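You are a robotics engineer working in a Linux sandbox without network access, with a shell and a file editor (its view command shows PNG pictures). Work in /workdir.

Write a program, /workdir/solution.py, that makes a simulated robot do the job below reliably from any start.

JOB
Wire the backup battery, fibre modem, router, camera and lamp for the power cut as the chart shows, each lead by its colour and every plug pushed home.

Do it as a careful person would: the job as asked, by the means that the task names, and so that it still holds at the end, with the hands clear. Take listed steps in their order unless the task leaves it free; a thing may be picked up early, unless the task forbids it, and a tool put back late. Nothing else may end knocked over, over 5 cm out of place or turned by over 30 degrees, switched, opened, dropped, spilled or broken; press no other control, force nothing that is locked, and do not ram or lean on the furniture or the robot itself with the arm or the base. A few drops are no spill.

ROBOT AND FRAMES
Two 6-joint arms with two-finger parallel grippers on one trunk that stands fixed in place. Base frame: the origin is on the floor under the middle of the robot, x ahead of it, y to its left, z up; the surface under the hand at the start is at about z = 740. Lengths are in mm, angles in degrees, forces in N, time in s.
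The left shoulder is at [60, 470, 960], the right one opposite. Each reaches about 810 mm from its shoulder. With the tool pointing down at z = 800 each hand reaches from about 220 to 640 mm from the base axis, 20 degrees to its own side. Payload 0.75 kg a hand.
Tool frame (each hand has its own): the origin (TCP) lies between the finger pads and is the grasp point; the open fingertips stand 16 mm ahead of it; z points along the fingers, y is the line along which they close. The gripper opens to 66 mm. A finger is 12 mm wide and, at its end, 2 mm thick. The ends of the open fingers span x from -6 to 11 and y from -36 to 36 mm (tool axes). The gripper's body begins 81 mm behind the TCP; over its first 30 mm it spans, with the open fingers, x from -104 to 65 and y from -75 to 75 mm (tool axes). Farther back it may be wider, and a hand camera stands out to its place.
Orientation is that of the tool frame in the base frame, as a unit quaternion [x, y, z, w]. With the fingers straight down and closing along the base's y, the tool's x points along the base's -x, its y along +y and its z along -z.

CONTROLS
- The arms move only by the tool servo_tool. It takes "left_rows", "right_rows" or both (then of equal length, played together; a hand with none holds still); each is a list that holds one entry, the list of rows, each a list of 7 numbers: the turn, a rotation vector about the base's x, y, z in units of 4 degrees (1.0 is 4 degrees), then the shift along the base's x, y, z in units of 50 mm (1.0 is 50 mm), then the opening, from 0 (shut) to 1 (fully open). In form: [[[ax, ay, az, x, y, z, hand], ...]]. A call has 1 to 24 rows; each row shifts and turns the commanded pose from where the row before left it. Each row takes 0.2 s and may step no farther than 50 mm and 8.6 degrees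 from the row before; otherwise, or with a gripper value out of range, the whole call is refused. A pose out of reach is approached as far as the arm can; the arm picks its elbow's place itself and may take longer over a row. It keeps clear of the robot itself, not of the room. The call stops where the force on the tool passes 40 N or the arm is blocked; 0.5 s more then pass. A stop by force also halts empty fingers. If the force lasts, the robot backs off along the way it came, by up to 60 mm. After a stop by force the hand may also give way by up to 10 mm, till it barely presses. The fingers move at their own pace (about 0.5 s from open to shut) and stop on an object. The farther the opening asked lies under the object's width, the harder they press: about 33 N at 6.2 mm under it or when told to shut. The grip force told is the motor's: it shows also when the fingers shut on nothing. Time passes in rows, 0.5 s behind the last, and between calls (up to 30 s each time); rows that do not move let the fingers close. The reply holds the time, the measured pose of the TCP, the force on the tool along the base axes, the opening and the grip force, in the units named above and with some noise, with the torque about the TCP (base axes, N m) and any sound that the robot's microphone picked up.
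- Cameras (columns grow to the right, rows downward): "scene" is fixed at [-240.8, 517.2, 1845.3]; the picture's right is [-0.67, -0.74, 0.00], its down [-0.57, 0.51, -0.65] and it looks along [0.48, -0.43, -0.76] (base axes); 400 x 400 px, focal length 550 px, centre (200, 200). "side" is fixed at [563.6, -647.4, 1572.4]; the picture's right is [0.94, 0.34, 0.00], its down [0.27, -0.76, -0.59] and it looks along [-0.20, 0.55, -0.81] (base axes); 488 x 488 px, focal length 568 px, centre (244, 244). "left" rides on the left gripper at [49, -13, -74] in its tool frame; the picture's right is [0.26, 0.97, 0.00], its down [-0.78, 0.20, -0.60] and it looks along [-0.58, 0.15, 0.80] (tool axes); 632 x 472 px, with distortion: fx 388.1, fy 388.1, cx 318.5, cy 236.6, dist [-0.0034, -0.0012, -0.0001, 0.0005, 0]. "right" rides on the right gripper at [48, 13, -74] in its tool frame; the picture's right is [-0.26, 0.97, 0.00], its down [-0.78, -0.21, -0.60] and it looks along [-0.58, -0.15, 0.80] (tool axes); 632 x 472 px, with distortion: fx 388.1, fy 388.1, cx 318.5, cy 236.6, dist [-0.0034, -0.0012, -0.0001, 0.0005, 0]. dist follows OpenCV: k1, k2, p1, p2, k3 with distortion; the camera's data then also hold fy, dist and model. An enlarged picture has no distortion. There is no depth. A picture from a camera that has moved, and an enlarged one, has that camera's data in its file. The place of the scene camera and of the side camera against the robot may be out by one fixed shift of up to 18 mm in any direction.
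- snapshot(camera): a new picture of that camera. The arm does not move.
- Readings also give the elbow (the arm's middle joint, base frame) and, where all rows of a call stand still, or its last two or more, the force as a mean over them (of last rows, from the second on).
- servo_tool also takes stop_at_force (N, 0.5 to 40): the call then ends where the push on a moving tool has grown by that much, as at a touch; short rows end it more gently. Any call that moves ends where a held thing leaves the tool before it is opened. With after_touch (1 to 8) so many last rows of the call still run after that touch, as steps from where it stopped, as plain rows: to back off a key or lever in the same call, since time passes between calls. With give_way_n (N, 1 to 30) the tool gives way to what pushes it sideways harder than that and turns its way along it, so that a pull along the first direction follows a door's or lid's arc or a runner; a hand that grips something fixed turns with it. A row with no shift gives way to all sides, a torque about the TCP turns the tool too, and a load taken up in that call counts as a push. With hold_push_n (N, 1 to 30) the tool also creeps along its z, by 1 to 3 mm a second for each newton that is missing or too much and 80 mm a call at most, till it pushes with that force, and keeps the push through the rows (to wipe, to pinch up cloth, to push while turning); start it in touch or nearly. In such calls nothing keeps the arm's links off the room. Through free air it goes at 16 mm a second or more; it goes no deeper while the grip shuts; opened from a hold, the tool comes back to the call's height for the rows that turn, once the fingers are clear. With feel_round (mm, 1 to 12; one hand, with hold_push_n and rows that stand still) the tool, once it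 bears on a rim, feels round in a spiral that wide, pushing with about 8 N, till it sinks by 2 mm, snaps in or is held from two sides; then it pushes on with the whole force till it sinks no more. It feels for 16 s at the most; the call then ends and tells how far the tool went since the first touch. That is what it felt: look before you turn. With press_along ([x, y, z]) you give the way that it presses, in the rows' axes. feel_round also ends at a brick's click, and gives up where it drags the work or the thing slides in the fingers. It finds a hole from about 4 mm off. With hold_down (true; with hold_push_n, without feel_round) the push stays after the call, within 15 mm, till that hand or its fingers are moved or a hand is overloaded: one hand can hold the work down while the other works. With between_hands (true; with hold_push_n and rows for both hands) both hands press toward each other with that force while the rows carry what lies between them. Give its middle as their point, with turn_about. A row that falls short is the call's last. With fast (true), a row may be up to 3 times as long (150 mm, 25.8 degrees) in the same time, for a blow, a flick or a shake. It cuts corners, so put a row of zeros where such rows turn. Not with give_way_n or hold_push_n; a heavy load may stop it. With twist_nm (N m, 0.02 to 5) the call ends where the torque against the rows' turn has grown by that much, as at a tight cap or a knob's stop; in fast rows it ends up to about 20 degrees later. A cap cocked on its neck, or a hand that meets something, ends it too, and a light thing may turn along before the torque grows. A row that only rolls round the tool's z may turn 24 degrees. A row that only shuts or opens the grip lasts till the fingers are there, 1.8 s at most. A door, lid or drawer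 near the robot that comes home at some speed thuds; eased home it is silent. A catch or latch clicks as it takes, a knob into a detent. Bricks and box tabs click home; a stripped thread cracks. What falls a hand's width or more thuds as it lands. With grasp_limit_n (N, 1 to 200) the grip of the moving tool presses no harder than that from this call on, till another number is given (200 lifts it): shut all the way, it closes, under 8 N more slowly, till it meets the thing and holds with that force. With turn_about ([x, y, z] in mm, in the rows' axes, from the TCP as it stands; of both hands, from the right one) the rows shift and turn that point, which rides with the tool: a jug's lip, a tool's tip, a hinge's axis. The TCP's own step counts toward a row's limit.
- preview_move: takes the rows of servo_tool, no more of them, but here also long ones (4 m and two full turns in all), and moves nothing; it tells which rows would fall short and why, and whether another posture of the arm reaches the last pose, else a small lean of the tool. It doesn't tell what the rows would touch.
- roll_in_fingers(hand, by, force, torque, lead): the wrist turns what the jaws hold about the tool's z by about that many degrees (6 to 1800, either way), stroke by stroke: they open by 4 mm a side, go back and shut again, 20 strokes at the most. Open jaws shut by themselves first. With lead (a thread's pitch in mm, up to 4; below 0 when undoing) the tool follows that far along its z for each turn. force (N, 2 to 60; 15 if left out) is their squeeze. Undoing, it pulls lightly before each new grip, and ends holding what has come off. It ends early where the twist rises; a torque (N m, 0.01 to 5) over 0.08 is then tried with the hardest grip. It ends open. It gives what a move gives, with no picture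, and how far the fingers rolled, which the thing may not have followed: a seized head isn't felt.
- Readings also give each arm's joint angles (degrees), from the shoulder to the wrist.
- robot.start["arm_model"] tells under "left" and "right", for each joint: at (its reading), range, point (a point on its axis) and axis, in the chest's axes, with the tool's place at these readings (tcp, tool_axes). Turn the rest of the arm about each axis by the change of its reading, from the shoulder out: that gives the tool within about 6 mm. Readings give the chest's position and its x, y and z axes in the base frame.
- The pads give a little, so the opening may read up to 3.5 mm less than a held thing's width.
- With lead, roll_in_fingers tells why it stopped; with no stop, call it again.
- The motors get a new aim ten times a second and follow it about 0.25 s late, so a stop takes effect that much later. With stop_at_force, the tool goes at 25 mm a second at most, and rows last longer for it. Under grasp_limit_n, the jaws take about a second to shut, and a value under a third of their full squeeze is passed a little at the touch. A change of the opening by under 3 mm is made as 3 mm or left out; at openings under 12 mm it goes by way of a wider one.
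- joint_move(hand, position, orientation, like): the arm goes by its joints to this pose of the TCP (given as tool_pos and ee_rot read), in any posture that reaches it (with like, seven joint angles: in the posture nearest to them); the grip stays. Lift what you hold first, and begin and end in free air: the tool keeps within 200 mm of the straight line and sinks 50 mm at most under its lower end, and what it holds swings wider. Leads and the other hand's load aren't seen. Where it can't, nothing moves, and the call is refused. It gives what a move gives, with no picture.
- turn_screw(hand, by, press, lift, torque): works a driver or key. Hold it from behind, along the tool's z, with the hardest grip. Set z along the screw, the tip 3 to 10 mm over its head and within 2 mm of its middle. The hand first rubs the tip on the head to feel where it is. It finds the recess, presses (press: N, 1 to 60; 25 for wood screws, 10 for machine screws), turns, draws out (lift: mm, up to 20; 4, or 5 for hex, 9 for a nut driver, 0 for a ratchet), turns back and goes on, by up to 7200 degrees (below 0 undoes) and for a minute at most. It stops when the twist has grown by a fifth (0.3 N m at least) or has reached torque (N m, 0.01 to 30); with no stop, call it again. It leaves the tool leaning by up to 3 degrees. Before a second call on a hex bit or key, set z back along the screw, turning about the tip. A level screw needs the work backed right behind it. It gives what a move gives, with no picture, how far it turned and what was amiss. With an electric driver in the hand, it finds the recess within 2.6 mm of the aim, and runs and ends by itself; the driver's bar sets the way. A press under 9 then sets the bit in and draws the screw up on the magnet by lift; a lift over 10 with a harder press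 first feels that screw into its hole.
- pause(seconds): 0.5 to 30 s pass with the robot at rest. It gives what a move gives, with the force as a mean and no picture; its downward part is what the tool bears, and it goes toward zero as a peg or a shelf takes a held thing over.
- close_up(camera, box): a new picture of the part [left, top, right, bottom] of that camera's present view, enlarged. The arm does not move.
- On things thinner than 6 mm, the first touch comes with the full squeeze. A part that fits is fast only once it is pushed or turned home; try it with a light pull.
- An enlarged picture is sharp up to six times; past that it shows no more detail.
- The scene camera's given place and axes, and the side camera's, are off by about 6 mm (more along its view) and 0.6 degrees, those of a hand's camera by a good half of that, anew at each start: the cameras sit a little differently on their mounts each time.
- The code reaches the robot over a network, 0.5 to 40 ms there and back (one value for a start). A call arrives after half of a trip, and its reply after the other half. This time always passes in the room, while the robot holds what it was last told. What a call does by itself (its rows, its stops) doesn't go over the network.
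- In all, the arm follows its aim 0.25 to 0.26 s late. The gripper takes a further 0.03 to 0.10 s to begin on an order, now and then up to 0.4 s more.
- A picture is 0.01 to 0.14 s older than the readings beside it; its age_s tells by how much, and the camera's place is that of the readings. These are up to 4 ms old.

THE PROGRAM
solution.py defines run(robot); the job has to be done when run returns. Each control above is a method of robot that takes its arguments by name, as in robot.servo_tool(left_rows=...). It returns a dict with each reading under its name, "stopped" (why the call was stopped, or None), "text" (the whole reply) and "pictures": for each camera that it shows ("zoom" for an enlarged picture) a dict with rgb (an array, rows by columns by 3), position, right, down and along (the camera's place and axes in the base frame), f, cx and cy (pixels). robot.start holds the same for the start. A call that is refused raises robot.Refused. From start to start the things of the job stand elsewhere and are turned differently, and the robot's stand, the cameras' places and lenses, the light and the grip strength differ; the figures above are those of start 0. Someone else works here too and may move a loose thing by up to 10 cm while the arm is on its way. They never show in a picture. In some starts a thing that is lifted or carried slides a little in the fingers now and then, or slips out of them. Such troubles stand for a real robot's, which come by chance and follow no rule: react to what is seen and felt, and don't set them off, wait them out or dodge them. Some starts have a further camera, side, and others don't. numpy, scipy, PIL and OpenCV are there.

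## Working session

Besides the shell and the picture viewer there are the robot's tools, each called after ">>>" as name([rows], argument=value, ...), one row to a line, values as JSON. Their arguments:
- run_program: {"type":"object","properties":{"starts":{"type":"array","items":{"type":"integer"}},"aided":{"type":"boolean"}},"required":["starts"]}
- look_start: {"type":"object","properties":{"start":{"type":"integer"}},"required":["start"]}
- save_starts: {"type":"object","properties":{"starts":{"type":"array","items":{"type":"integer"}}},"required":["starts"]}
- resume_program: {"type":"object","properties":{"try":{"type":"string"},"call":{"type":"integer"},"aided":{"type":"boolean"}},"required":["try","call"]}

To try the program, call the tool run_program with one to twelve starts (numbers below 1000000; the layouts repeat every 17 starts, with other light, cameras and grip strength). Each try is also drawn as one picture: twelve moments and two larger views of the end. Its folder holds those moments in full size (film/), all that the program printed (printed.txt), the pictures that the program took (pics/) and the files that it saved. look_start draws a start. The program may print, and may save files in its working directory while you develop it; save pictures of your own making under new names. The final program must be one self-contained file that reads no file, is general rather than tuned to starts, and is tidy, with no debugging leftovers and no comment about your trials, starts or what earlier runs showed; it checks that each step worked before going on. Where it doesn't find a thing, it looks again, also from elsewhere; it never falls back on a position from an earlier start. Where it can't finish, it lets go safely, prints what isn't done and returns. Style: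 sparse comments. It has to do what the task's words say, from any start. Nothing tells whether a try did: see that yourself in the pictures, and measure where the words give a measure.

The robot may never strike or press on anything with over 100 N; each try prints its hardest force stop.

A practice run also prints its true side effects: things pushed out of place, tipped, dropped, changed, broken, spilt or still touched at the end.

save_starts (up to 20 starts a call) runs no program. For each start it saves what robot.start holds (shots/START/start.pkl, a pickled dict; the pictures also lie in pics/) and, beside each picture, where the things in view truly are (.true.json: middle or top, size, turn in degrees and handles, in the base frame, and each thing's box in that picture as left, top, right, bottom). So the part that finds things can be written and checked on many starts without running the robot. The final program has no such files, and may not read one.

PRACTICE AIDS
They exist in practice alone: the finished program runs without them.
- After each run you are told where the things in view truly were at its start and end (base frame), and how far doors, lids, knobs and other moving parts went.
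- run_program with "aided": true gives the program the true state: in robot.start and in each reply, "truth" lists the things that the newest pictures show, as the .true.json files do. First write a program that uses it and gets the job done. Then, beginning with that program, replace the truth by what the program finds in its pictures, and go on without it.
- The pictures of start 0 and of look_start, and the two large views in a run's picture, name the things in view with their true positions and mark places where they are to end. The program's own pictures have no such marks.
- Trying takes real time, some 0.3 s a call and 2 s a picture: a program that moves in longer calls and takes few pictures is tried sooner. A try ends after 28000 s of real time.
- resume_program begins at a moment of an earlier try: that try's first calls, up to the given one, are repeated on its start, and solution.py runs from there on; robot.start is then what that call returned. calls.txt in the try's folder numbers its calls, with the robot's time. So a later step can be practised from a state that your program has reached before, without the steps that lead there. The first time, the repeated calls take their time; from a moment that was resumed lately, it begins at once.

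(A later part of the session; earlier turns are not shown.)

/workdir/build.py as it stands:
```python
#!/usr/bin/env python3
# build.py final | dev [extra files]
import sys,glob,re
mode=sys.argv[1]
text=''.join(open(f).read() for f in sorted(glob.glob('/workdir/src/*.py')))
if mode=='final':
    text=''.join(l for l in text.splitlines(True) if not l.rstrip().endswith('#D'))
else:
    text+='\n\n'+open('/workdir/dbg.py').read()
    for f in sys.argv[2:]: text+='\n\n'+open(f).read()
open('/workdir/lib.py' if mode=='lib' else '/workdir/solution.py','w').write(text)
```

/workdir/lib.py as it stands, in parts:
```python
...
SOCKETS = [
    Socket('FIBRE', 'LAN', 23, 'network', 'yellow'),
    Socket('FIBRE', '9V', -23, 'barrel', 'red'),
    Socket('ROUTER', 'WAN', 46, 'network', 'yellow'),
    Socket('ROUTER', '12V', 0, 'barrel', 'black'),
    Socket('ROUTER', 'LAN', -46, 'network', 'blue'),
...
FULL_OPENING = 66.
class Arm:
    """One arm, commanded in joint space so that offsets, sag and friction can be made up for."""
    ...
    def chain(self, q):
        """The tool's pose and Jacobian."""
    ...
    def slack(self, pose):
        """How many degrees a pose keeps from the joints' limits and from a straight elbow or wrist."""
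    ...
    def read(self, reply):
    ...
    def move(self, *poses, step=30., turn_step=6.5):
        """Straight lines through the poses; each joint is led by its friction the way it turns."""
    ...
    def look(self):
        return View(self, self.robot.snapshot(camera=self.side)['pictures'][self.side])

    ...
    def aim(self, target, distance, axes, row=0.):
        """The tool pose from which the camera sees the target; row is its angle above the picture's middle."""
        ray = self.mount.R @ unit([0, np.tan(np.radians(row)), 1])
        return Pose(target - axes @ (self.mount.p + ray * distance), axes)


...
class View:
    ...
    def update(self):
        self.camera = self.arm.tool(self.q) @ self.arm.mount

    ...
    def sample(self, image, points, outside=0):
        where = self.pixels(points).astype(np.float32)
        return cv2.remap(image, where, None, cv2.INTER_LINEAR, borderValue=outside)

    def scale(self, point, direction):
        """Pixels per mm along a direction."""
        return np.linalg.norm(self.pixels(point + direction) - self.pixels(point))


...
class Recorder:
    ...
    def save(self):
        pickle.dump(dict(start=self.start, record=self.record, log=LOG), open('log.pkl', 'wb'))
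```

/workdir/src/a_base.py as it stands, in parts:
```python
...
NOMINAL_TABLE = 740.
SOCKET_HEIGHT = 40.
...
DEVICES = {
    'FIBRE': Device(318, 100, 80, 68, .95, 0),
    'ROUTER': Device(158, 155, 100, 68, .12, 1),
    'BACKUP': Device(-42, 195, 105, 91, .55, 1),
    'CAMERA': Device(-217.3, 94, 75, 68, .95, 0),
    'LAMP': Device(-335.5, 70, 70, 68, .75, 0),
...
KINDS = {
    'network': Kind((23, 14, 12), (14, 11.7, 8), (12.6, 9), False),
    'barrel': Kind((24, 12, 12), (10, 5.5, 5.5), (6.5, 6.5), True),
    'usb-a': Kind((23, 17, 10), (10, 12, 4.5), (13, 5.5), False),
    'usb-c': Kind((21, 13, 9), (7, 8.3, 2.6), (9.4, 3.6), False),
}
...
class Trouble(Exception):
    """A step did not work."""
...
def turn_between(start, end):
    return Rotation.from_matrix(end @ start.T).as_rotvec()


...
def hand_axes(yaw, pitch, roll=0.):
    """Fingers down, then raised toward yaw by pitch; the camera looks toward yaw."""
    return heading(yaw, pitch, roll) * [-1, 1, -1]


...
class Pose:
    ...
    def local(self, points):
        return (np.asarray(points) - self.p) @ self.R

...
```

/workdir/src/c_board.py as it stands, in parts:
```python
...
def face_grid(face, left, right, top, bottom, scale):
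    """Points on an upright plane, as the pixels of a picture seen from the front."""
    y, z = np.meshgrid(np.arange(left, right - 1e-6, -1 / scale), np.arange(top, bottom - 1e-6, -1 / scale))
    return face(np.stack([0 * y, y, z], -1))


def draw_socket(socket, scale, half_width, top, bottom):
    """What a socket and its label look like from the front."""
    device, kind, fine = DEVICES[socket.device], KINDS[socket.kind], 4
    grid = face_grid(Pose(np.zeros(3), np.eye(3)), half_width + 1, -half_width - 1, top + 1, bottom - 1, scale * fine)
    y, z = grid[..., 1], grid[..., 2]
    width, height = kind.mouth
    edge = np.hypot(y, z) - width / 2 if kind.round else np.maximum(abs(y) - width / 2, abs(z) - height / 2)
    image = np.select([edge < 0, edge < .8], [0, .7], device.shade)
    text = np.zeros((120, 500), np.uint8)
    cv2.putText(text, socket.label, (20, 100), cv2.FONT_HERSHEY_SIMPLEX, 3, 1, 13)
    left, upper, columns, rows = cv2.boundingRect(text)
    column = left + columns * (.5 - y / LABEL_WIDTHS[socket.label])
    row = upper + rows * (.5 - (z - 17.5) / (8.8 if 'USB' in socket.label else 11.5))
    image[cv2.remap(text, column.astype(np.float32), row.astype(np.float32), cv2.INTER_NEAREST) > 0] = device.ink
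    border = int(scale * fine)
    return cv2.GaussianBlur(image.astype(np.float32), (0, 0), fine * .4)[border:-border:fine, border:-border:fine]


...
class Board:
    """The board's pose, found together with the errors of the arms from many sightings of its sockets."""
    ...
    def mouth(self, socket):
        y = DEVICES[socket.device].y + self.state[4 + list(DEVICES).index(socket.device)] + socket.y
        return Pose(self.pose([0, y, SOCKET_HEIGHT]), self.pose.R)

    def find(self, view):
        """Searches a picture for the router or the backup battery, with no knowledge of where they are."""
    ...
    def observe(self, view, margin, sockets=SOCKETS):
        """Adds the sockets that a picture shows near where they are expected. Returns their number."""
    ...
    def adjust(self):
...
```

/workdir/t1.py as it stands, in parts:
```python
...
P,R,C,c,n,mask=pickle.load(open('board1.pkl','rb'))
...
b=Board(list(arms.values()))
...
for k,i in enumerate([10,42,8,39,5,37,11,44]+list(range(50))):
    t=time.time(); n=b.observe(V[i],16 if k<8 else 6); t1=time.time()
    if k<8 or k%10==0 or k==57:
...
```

```bash
cd /workdir && sed -i 's/    t=time.time(); n=b.observe(V\[i\]/    V[i].update(); t=time.time(); n=b.observe(V[i]/' t1.py && cat >> t1.py <<'E'
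for v in V: v.update()
# appearance of each socket: mosaic at 8 px/mm next to the drawn template
rows=[]
for s in SOCKETS:
    acc=0;w=0
    for v,so,px in b.sightings:
        if so==s:
            m=b.mouth(s); k=v.scale(m.p,m.R[:,2])**4
            acc=acc+k*v.sample(v.grey,face_grid(m,20,-20,26,-8,8)); w+=k
    im=acc/w; T=draw_socket(s,8,20,26,-8)*255
    print(s.label,cv2.matchTemplate(im.astype('f4'),cv2.GaussianBlur(T,(0,0),3),cv2.TM_CCOEFF_NORMED)[0,0])
    rows.append(np.vstack([im,T]))
cv2.imwrite('v/a.png',np.vstack([np.hstack(rows[:6]),np.hstack(rows[6:])]))
E
python3 t1.py | tail -60
```

```text
<class 'list'> 347 [<class 'str'>, <class 'NoneType'>, <class 'dict'>] start ['stopped', 'text', 'clock', 'left_tool_pos', 'left_ee_rot', 'left_wrist_force', 'left_mean force', 'left_moment', 'left_gripper_width', 'left_grasp_force', 'left_joint angles', 'left_elbow', 'right_tool_pos', 'right_ee_rot', 'right_wrist_force', 'right_mean force', 'right_moment', 'right_gripper_width', 'right_grasp_force', 'right_joint angles', 'right_elbow', "right joints allow a turn about the tool's z of", 'chest position', 'chest axes', 'truth', 'pictures', 'cmd', 'rows']
['position', 'right', 'down', 'along', 'f', 'cx', 'cy', 'fy', 'dist', 'model', 'age_s', 'rgb', 'read', 'truth']
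find left ROUTER 0.7344819903373718 [494.77 114.93 779.  ] 0.0
True 3.2178101539611816 [492.63 -38.49 735.26   0.94   0.    -0.     0.     0.     0.  ]
find right BACKUP 0.6122217178344727 [ 472.72 -104.53  762.53] 0.0
True 2.101694345474243 [472.38 -54.25 731.4   -1.99   0.     0.01  -0.01   0.     0.  ]
10 3 7 rms 0.02158112594303907 [472.38 -54.25 731.4   -1.99   0.     0.01  -0.01   0.     0.  ] 0.08331751823425293 0.030904054641723633
42 6 9 rms 0.03565754908137993 [472.37 -55.08 730.91  -1.76   0.     0.01  -0.17   0.15   0.  ] 0.12060952186584473 0.07341766357421875
8 3 12 rms 0.03347487679132759 [470.17 -53.06 729.07  -1.57   0.     0.01  -0.17   0.15   0.  ] 0.1495499610900879 0.09865164756774902
39 2 14 rms 0.05623166223067383 [492.56 -39.6  746.29   0.32  -0.02   0.05  -0.14   0.11   0.  ] 0.17771673202514648 0.17001819610595703
5 2 16 rms 0.05274738057639235 [492.72 -40.34 744.53   0.17  -0.     0.03  -0.13   0.1    0.  ] 0.12434625625610352 0.11788535118103027
37 6 22 rms 0.06859409444290293 [494.63 -37.58 741.84   0.54  -0.02   0.03  -0.2    0.11   0.07] 0.18893671035766602 0.17453670501708984
11 4 26 rms 0.06953885594643608 [491.42 -36.45 739.71   0.82   0.01  -0.02  -0.15   0.14   0.02] 0.16173672676086426 0.1973867416381836
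44 3 29 rms 0.06871213103233004 [488.32 -41.97 739.09   0.43   0.06   0.03  -0.26   0.03   0.14] 0.2048172950744629 0.30783796310424805
2 2 38 rms 0.11036049068617315 [488.63 -41.   738.08   0.34   0.18   0.15  -0.44  -0.11   0.22] 0.1330115795135498 0.319089412689209
12 3 52 rms 0.14841770743726412 [488.43 -40.7  737.3    0.34   0.14   0.26  -0.48  -0.15   0.23] 0.15061044692993164 0.385974645614624
22 0 77 rms 0.19698312788357766 [489.13 -40.18 737.96   0.35  -0.17  -0.1   -0.15   0.06   0.36] 0.026245832443237305 0.9083645343780518
32 3 95 rms 0.2598340763630086 [487.84 -42.03 738.95   0.28  -0.21  -0.12  -0.39   0.15   0.57] 0.23274970054626465 1.3788986206054688
42 6 117 rms 0.27863703834955766 [487.94 -42.28 739.31   0.32  -0.14  -0.04  -0.38   0.07   0.48] 0.06671881675720215 1.6368002891540527
49 4 139 rms 0.30097663027338095 [487.98 -42.48 739.8    0.32  -0.08   0.01  -0.33   0.03   0.38] 0.3290872573852539 1.324014663696289
[ 0.12 -0.17  0.39 -0.51  0.38 -0.44 -1.87 -1.31 -3.23  0.04 -0.05 -0.02] [ 50.39 -16.24 -76.52]
[ 2.28  0.2  -0.16 -5.66 -0.38  1.72 -0.26  0.51 11.94 -0.02 -0.01  0.03] [ 41.34  10.61 -64.51]
Socket(device='FIBRE', label='LAN', y=23, kind='network', colour='yellow') 11 [-0.   -0.02 -0.08] [0.   0.22 0.13]
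Socket(device='FIBRE', label='9V', y=-23, kind='barrel', colour='red') 14 [ 0.    0.07 -0.05] [0.   0.19 0.14]
Socket(device='ROUTER', label='WAN', y=46, kind='network', colour='yellow') 10 [0.   0.03 0.03] [0.   0.15 0.14]
Socket(device='ROUTER', label='12V', y=0, kind='barrel', colour='black') 11 [-0.    0.14  0.08] [0.   0.26 0.18]
Socket(device='ROUTER', label='LAN', y=-46, kind='network', colour='blue') 11 [-0.    0.12 -0.02] [0.   0.32 0.24]
Socket(device='BACKUP', label='9V', y=69, kind='barrel', colour='red') 12 [-0.    0.1  -0.04] [0.   0.17 0.21]
Socket(device='BACKUP', label='12V', y=23, kind='barrel', colour='black') 14 [-0.    0.02  0.06] [0.   0.23 0.17]
Socket(device='BACKUP', label='USB A', y=-23, kind='usb-a', colour='white') 12 [ 0.   -0.02  0.09] [0.   0.29 0.12]
Socket(device='BACKUP', label='USB B', y=-69, kind='usb-a', colour='green') 11 [ 0.   -0.04  0.06] [0.   0.25 0.13]
Socket(device='CAMERA', label='LAN', y=23, kind='network', colour='blue') 13 [-0.    0.02  0.09] [0.   0.23 0.21]
Socket(device='CAMERA', label='5V', y=-23, kind='usb-c', colour='white') 11 [-0.    0.18  0.13] [0.   0.38 0.23]
Socket(device='LAMP', label='5V', y=0, kind='usb-c', colour='green') 9 [-0.    0.21 -0.07] [0.   0.34 0.33]
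[[-1.8   2.09 -1.35 -0.15 -0.06 -0.14]
 [-2.01  1.54 -0.99 -0.18 -0.05 -0.13]
 [-2.12  1.86 -0.86 -0.18 -0.07 -0.14]
 [-2.57  1.8  -0.49 -0.12 -0.06 -0.19]
 [-2.67  1.68  0.19 -0.27 -0.02 -0.2 ]
 [-2.86  1.59  0.21 -0.14  0.01 -0.16]
 [-0.45  0.48 -0.92  0.28  0.16  0.12]
 [-1.05  0.73  0.01  0.11  0.15  0.16]
 [-1.14  0.34 -0.02  0.09  0.12  0.06]
 [-1.46  0.2  -0.19  0.    0.04  0.07]
 [-1.86  0.44  0.1   0.03  0.03  0.11]
 [-2.39  0.02 -0.19 -0.05 -0.    0.12]
 [-2.36 -0.19 -0.71 -0.03 -0.07  0.26]]
LAN 0.9046591
9V 0.9536264
WAN 0.9098289
12V 0.88633406
LAN 0.8916078
9V 0.92454505
12V 0.89086825
USB A 0.889855
USB B 0.86426985
LAN 0.8952554
5V 0.9402387
5V 0.8975579[ WARN:0@24.109] global loadsave.cpp:1063 imwrite_ Unsupported depth image for selected encoder is fallbacked to CV_8U.
```

View /workdir/v/a.png

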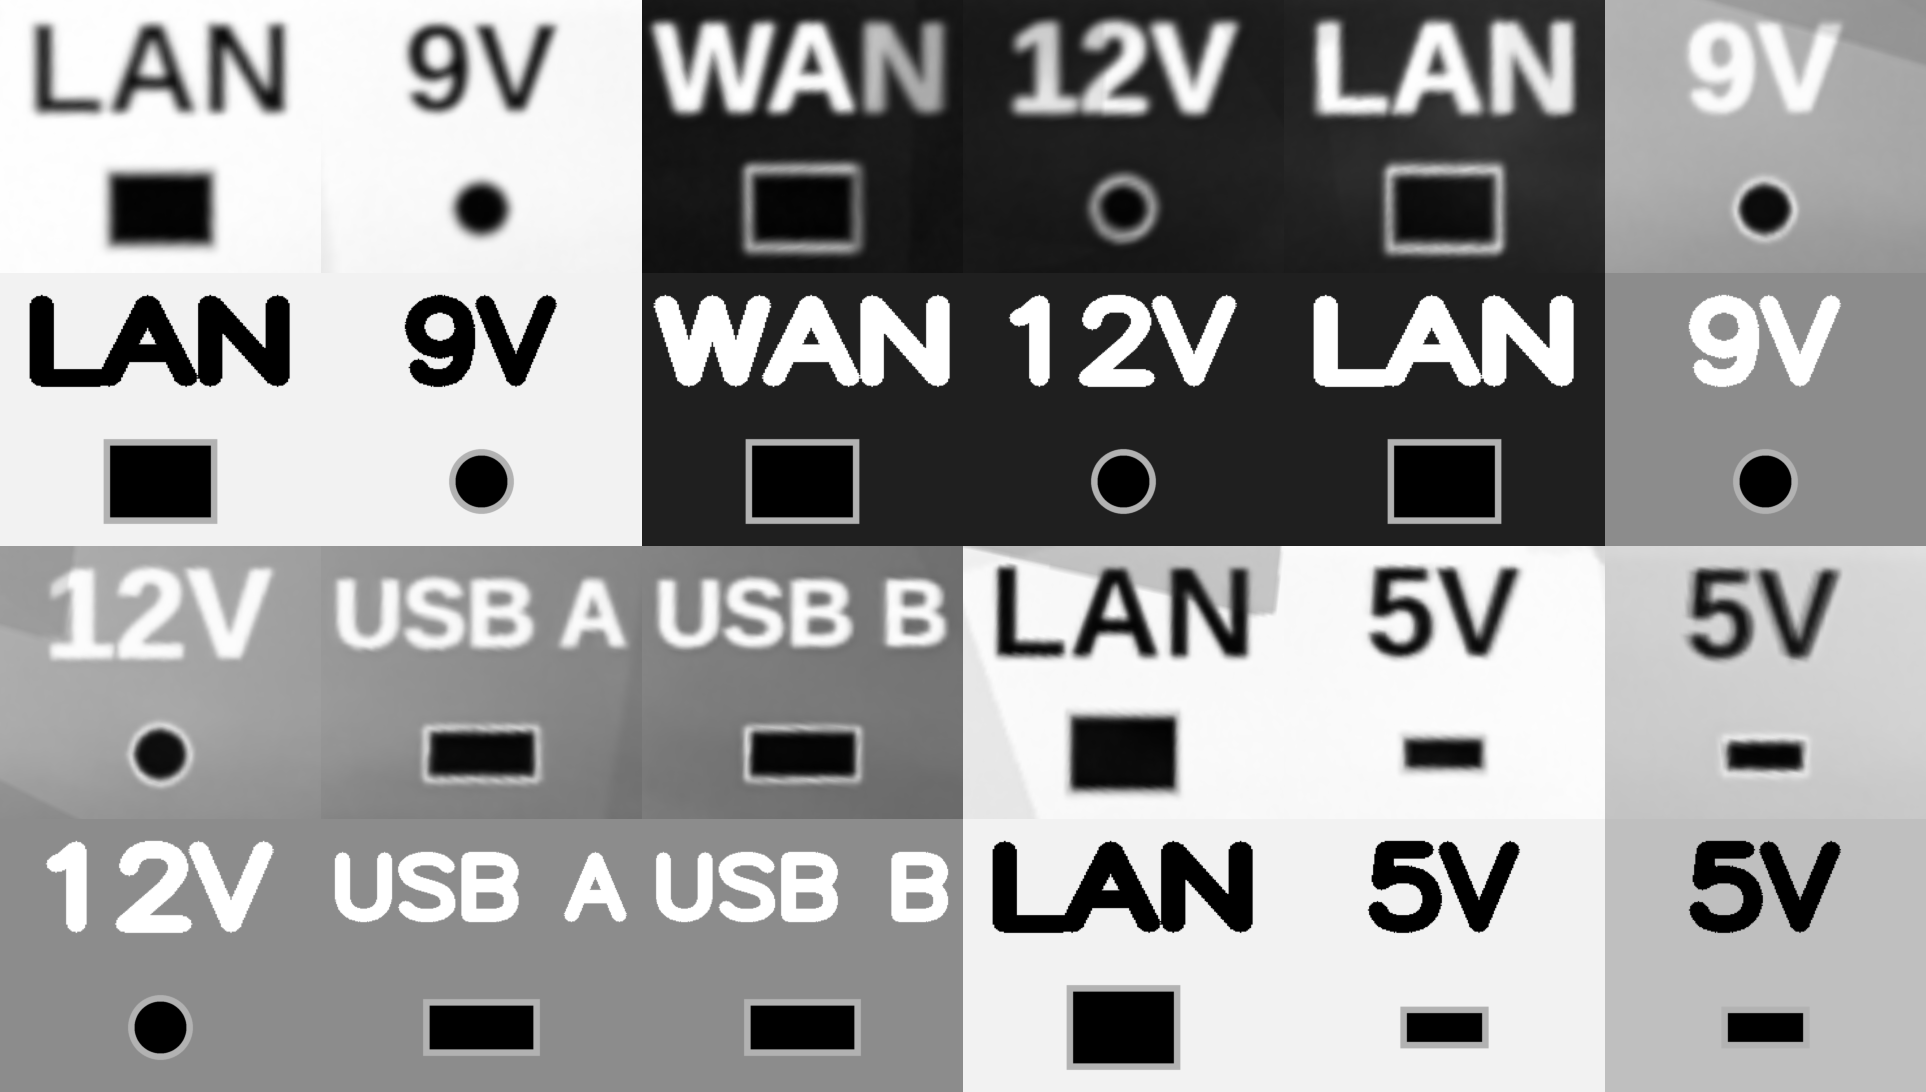

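```bash
cd /workdir && cat runs/008_start0/printed.txt | cut -c1-400 | head -30; python3 - <<'E'
import json,glob,numpy as np
for s in range(17):
    T={}
    for f in glob.glob(f'shots/{s}/pics/*.true.json'):
        for t in json.load(open(f))['things']:
            if 'plug' in t['name']: T[(t['name'],tuple(t['centre']))]=t
    P=np.array([k[1] for k in T]); print(s,len(P),P.min(0),P.max(0),[ (t['name'][:3],t['tilt'],t['foot_top_z']) for t in T.values() if t['tilt']<88 or t['foot_top_z'][0]>740.5])
E
```

```text
[ 334.27 -216.37 1092.29]
  NOTE 42.8 None ['left hand out of reach, approached as far as the arm can: row 13 (row 13: joint 6 at its end (1 is at the shoulder); short by 1.0 mm and 3.0 degrees)']
  NOTE 48.9 None ['left hand out of reach, approached as far as the arm can: row 1 (row 1: joint 6 at its end (1 is at the shoulder); short by 15.0 mm and 5.0 degrees)']
every row is in reach ['stopped', 'text', 'every row is in reach', 'truth', 'pictures']
every row is in reach ['stopped', 'text', 'every row is in reach', 'truth', 'pictures']
every row is in reach ['stopped', 'text', 'every row is in reach', 'truth', 'pictures']
every row is in reach ['stopped', 'text', 'every row is in reach', 'truth', 'pictures']
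left hand would fall short: row 1 (row 1: joint 6 at its end (1 is at the shoulder); short by 172.0 mm and 92.0 degrees; another posture of the arm reaches the last pose) ['stopped', 'text', 'left hand would fall short', 'truth', 'pictures']
0 25 757 300 left hand would fall short: row 1 (row 1: joint 6 at its end (1 is at the shoulder); short by 172.0 mm and 92.0 degrees; another posture of the arm reaches the last pose)
left hand would fall short: row 1 (row 1: joint 6 at its end (1 is at the shoulder); short by 140.0 mm and 92.0 degrees; another posture of the arm reaches the last pose) ['stopped', 'text', 'left hand would fall short', 'truth', 'pictures']
0 25 800 300 left hand would fall short: row 1 (row 1: joint 6 at its end (1 is at the shoulder); short by 140.0 mm and 92.0 degrees; another posture of the arm reaches the last pose)
left hand would fall short: row 1 (row 1: joint 6 at its end (1 is at the shoulder); short by 174.0 mm and 90.0 degrees; another posture of the arm reaches the last pose) ['stopped', 'text', 'left hand would fall short', 'truth', 'pictures']
0 0 757 300 left hand would fall short: row 1 (row 1: joint 6 at its end (1 is at the shoulder); short by 174.0 mm and 90.0 degrees; another posture of the arm reaches the last pose)
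left hand would fall short: row 1 (row 1: joint 6 at its end (1 is at the shoulder); short by 141.0 mm and 90.0 degrees; another posture of the arm reaches the last pose) ['stopped', 'text', 'left hand would fall short', 'truth', 'pictures']
0 0 800 300 left hand would fall short: row 1 (row 1: joint 6 at its end (1 is at the shoulder); short by 141.0 mm and 90.0 degrees; another posture of the arm reaches the last pose)
every row is in reach ['stopped', 'text', 'every row is in reach', 'truth', 'pictures']
every row is in reach ['stopped', 'text', 'every row is in reach', 'truth', 'pictures']
0 10 [ 269. -447.  744.] [463. 257. 746.] []
1 10 [ 308. -399.  744.] [454. 323. 746.] []
2 10 [ 286. -351.  744.] [466. 303. 749.] [('gre', 90, [744.0, 754.0])]
3 10 [ 389. -448.  744.] [518. 238. 746.] []
4 10 [ 288. -367.  744.] [458. 258. 748.] [('yel', 84, [739.0, 758.0])]
5 10 [ 302. -377.  744.] [520. 354. 746.] []
6 10 [ 238. -482.  744.] [466. 277. 746.] []
7 10 [ 285. -423.  744.] [427. 227. 746.] []
8 10 [ 273. -424.  744.] [428. 312. 746.] []
9 10 [ 299. -336.  744.] [518. 359. 746.] []
10 10 [ 326. -473.  744.] [507. 215. 746.] []
11 10 [ 261. -523.  744.] [425. 209. 747.] [('yel', 86, [739.0, 754.0])]
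12 10 [ 382. -329.  744.] [504. 373. 746.] []
13 10 [ 238. -555.  744.] [467. 169. 746.] []
14 10 [ 303. -433.  744.] [453. 328. 746.] []
15 10 [ 300. -414.  744.] [448. 259. 746.] []
16 10 [ 352. -490.  744.] [532. 206. 746.] [('whi', 85, [739.0, 753.0])]
```

View /workdir/v/side0.png

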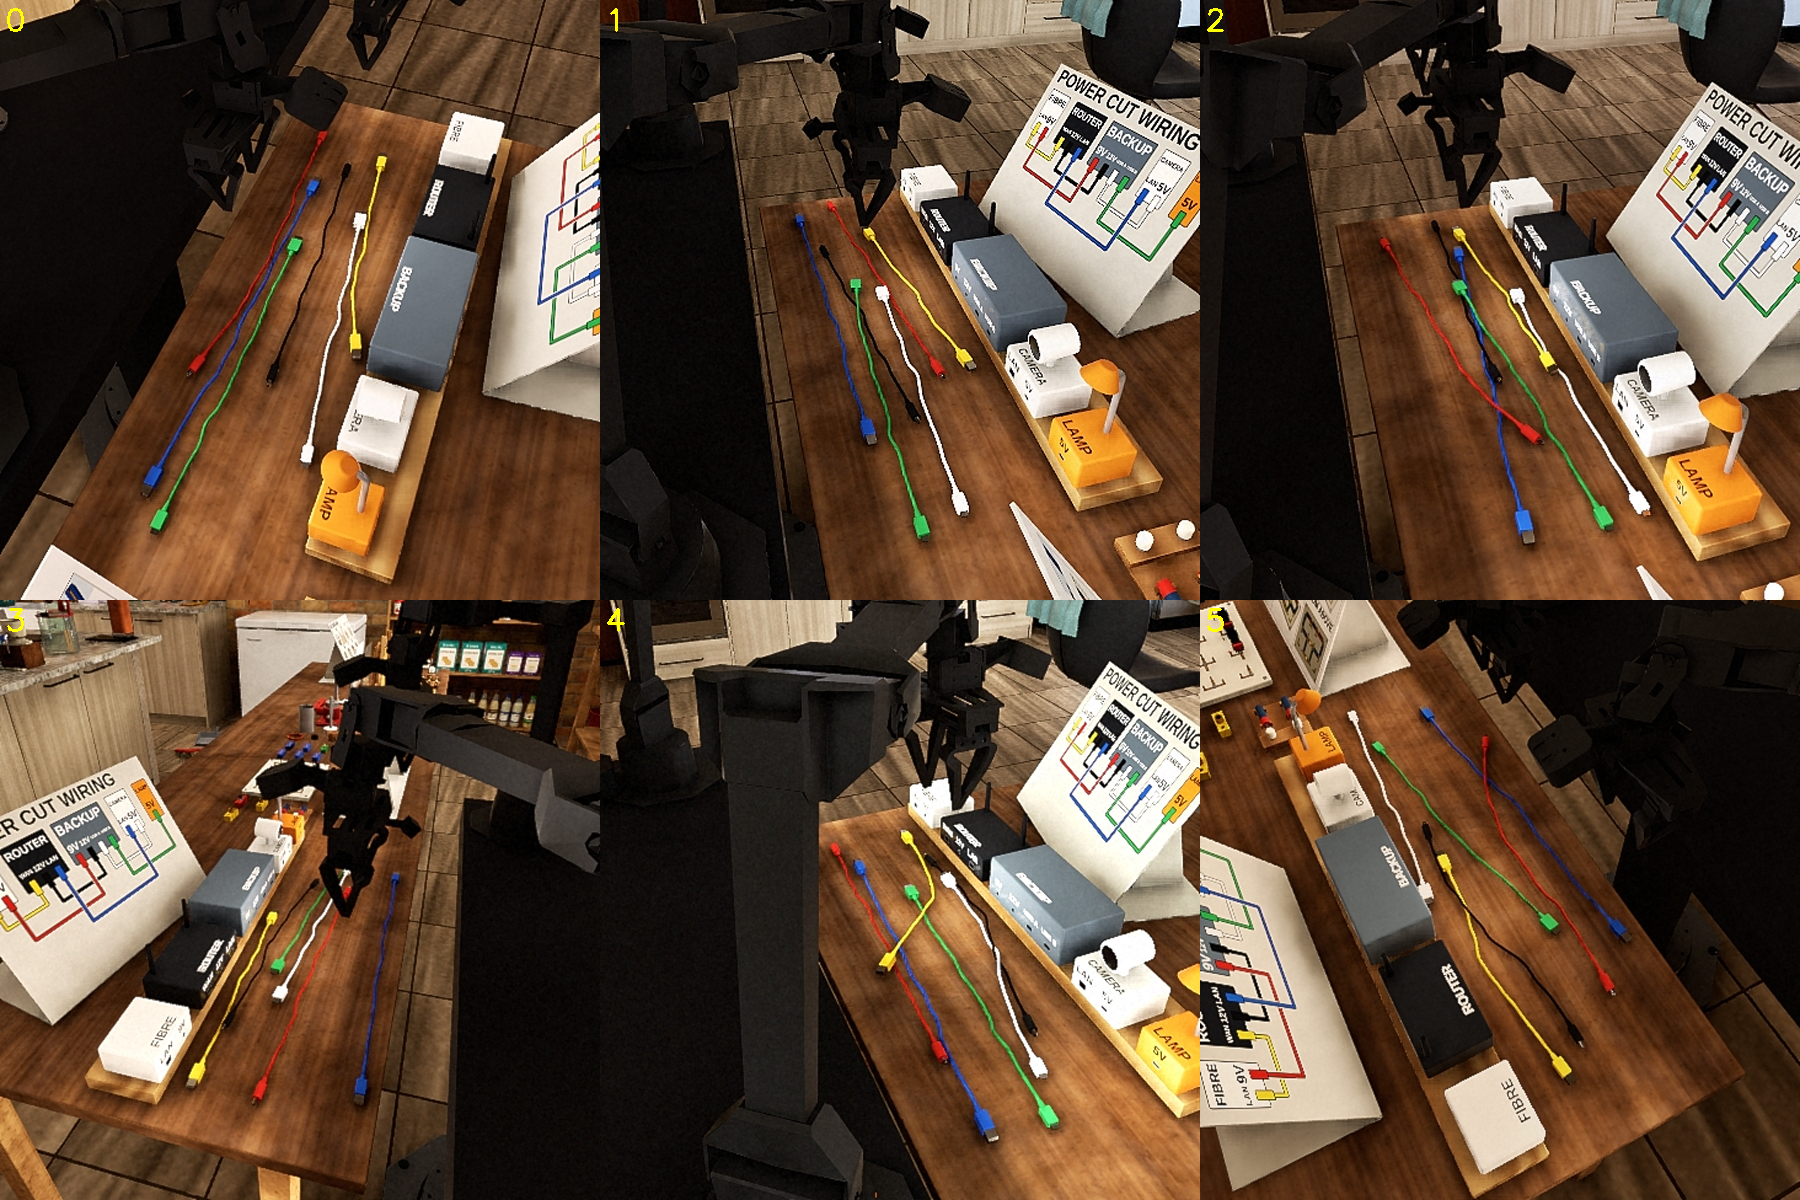

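```bash
cd /workdir && python3 - <<'E'
s=open('src/c_board.py').read()
s=s.replace("[0, .7], device.shade","[0, .9], device.shade").replace("3, 1, 13)","3, 1, 12)")
open('src/c_board.py','w').write(s)
s=open('src/a_base.py').read()
s=s.replace("(12.6, 9)","(12.7, 9)").replace("(9.4, 3.6)","(9.3, 3.6)")
open('src/a_base.py','w').write(s)
E
cat > src/d_space.py <<'E'


def device_boxes():
    boxes = [(0, device.depth, device.y - device.width / 2, device.y + device.width / 2, 0, device.height)
             for device in DEVICES.values()]
    router, camera, lamp = (DEVICES[name].y for name in ('ROUTER', 'CAMERA', 'LAMP'))
    return boxes + [(0, 115, -383, 383, 0, 26), (80, 100, router - 75, router + 75, 0, 130),
                    (16, 74, camera - 21, camera + 21, 0, 124), (17, 65, lamp - 23, lamp + 23, 145, 177),
                    (45, 65, lamp - 6, lamp + 6, 0, 160)]


# the devices, the chart behind them and the neighbouring work place, as x, y and z ranges in the board frame
FIXED_BOXES = device_boxes() + [(120, 400, -300, 400, 0, 330), (-300, 400, -900, -490, 0, 260)]


def corners(box):
    return np.array(list(itertools.product(box[0:2], box[2:4], box[4:6])), float)


def wire_frame(vertices):
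    """Points along the edges and across the faces of a body with eight corners."""
    steps = np.array([s for s in itertools.product(*[np.linspace(0, 1, 7)] * 3) if 0 in s or 1 in s])
    weights = np.array([np.prod(np.where(corner, steps, 1 - steps), 1) for corner in itertools.product((0, 1), repeat=3)])
    return weights.T @ np.asarray(vertices, float)


HAND_BODY = np.vstack([
    wire_frame(corners((-24, 24, -77, 77, -96, -69))), wire_frame(corners((38, 64, -25, 25, -93, -68))),
    wire_frame(corners((-38, 24, -26, 26, -225, -96))),
    wire_frame([(x, y, z) for (x, z) in ((-106, -98), (-116, -119), (-45, -117), (-70, -138)) for y in (-26, 26)])])
FINGER = np.vstack([wire_frame([(x, y, z) for z, xs, ys in pair for x in xs for y in ys]) for pair in (
    ((16, (-4, 6), (0, 2.5)), (-42, (-31, 33), (3, 24))), ((-42, (-31, 33), (3, 24)), (-69, (-22, 22), (4, 26))))])


def hand_points(opening):
    finger = FINGER + [0, opening / 2, 0]
    return np.vstack([HAND_BODY, finger, finger * [1, -1, 1]])


def distance_to_boxes(points, boxes):
    boxes = np.asarray(boxes, float)
    gaps = np.maximum(boxes[:, 0::2] - points[:, None], points[:, None] - boxes[:, 1::2])
    return (np.linalg.norm(np.maximum(gaps, 0), axis=2) + np.minimum(gaps.max(2), 0)).min()
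E
cat > src/g_job.py <<'E'


# board y on the arm's own side, distance, yaw to the arm's own side, pitch, roll
CALIBRATION_LOOKS = [
    (170, 300, 0, 12, 0), (60, 270, -30, 18, 0), (230, 270, 25, 10, 0), (290, 200, -15, 28, 20), (150, 170, 0, 30, -25),
    (20, 180, -45, 25, 10), (-20, 220, -15, 38, 0), (200, 190, 45, 15, -10), (120, 200, 35, 5, 25), (320, 170, 20, 12, 0),
    (70, 150, 10, 35, 30), (240, 160, -50, 5, -20), (90, 220, -10, -8, 0), (300, 150, -25, 35, -15)]


class Job:
    def __init__(self, robot):
        self.robot = robot
        self.arms = [Arm(robot, side) for side in ('left', 'right')]
        self.board = Board(self.arms)
        self.filled = set()

    def clearance(self, pose, opening):
        boxes = list(FIXED_BOXES)
        for socket in self.filled:
            y = self.board.pose.local(self.board.mouth(socket).p)[1]
            boxes.append((-38, 0, y - 8, y + 8, SOCKET_HEIGHT - 7, SOCKET_HEIGHT + 6))
        return distance_to_boxes(self.board.pose.local(pose(hand_points(opening))), boxes)

    def rest_pose(self, arm):
        return Pose([300, 350 * arm.sign, NOMINAL_TABLE + 240], hand_axes(0, 0))

    def park(self, arm):
        arm.move(self.rest_pose(arm))

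    def find_board(self, arm):
        for y, x, pitch in ((150, 270, 15), (80, 270, 15), (220, 270, 15), (120, 330, 15), (20, 250, 12), (150, 230, 5)):
            arm.move(Pose([x, y * arm.sign, NOMINAL_TABLE + 165], hand_axes(-10 * arm.sign, pitch)))
            view = arm.look()
            if self.board.find(view):
                return view
        raise Trouble(f'the {arm.side} camera does not find the devices')

    def calibrate(self, arm):
        views = [self.find_board(arm)]
        self.board.observe(views[0], 10)
        self.board.adjust()
        for y, distance, yaw, pitch, roll in CALIBRATION_LOOKS:
            axes = self.board.pose.R @ hand_axes(yaw * arm.sign, pitch, roll * arm.sign)
            pose = arm.aim(self.board.pose([0, y * arm.sign, SOCKET_HEIGHT]), distance, axes, 6)
            if arm.slack(pose) < 2 or self.clearance(pose, FULL_OPENING) < 30:
                print('skip', y, arm.slack(pose), self.clearance(pose, FULL_OPENING))  #D
                continue
            arm.move(pose)
            views.append(arm.look())
            n = self.board.observe(views[-1], 16 if len(views) < 6 else 8)
            self.board.adjust()
            print(arm.side, y, n, arm.errors, self.board.state[:4])  #D
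        for view in views:
            self.board.observe(view, 4)
        self.board.adjust()
        print('rms', np.sqrt(np.mean(self.board.fit.fun[:-33] ** 2)) * .5, len(self.board.sightings), self.board.state)  #D
        self.views = getattr(self, 'views', []) + views  #D
E
cat > exp/r1.py <<'E'
def run(robot):
    robot = Recorder(robot); t = time.time()
    try:
        job = Job(robot)
        job.park(job.arms[1])
        for arm in job.arms:
            job.calibrate(arm); job.park(arm)
        print('time', time.time() - t)
        for a in job.arms: a.robot = None
        job.robot = None
        pickle.dump(dict(state=job.board.state, errors=[a.errors for a in job.arms], views=[(v.arm.side, v.q, v.rgb, tuple(v.lens)) for v in job.views]), open('cal.pkl', 'wb'))
        if abs(job.board.state[0] - 488) < 6:
            a = job.arms[0]; p0 = a.chain(a.command)[0]
            for y in (0, 100, 250, 400):
              for yaw, pit in ((0, 0), (80, 0), (-90, 25), (0, 25)):
                for z in (700, 757, 810):
                    for x in range(300, 0, -20):
                        d = np.array([x, y, z]) - p0.p; w = np.degrees(turn_between(p0.R, hand_axes(yaw, pit)))
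                        r = robot.inner.preview_move(left_rows=[[[*map(float, w / 4), *map(float, d / 50), .4]]])
                        if 'short' in r['text']: print(y, yaw, pit, z, x, r['text'][40:140]); break
    finally:
        robot.save()
E
./build.py dev exp/r1.py
```

```text
(no output)
```

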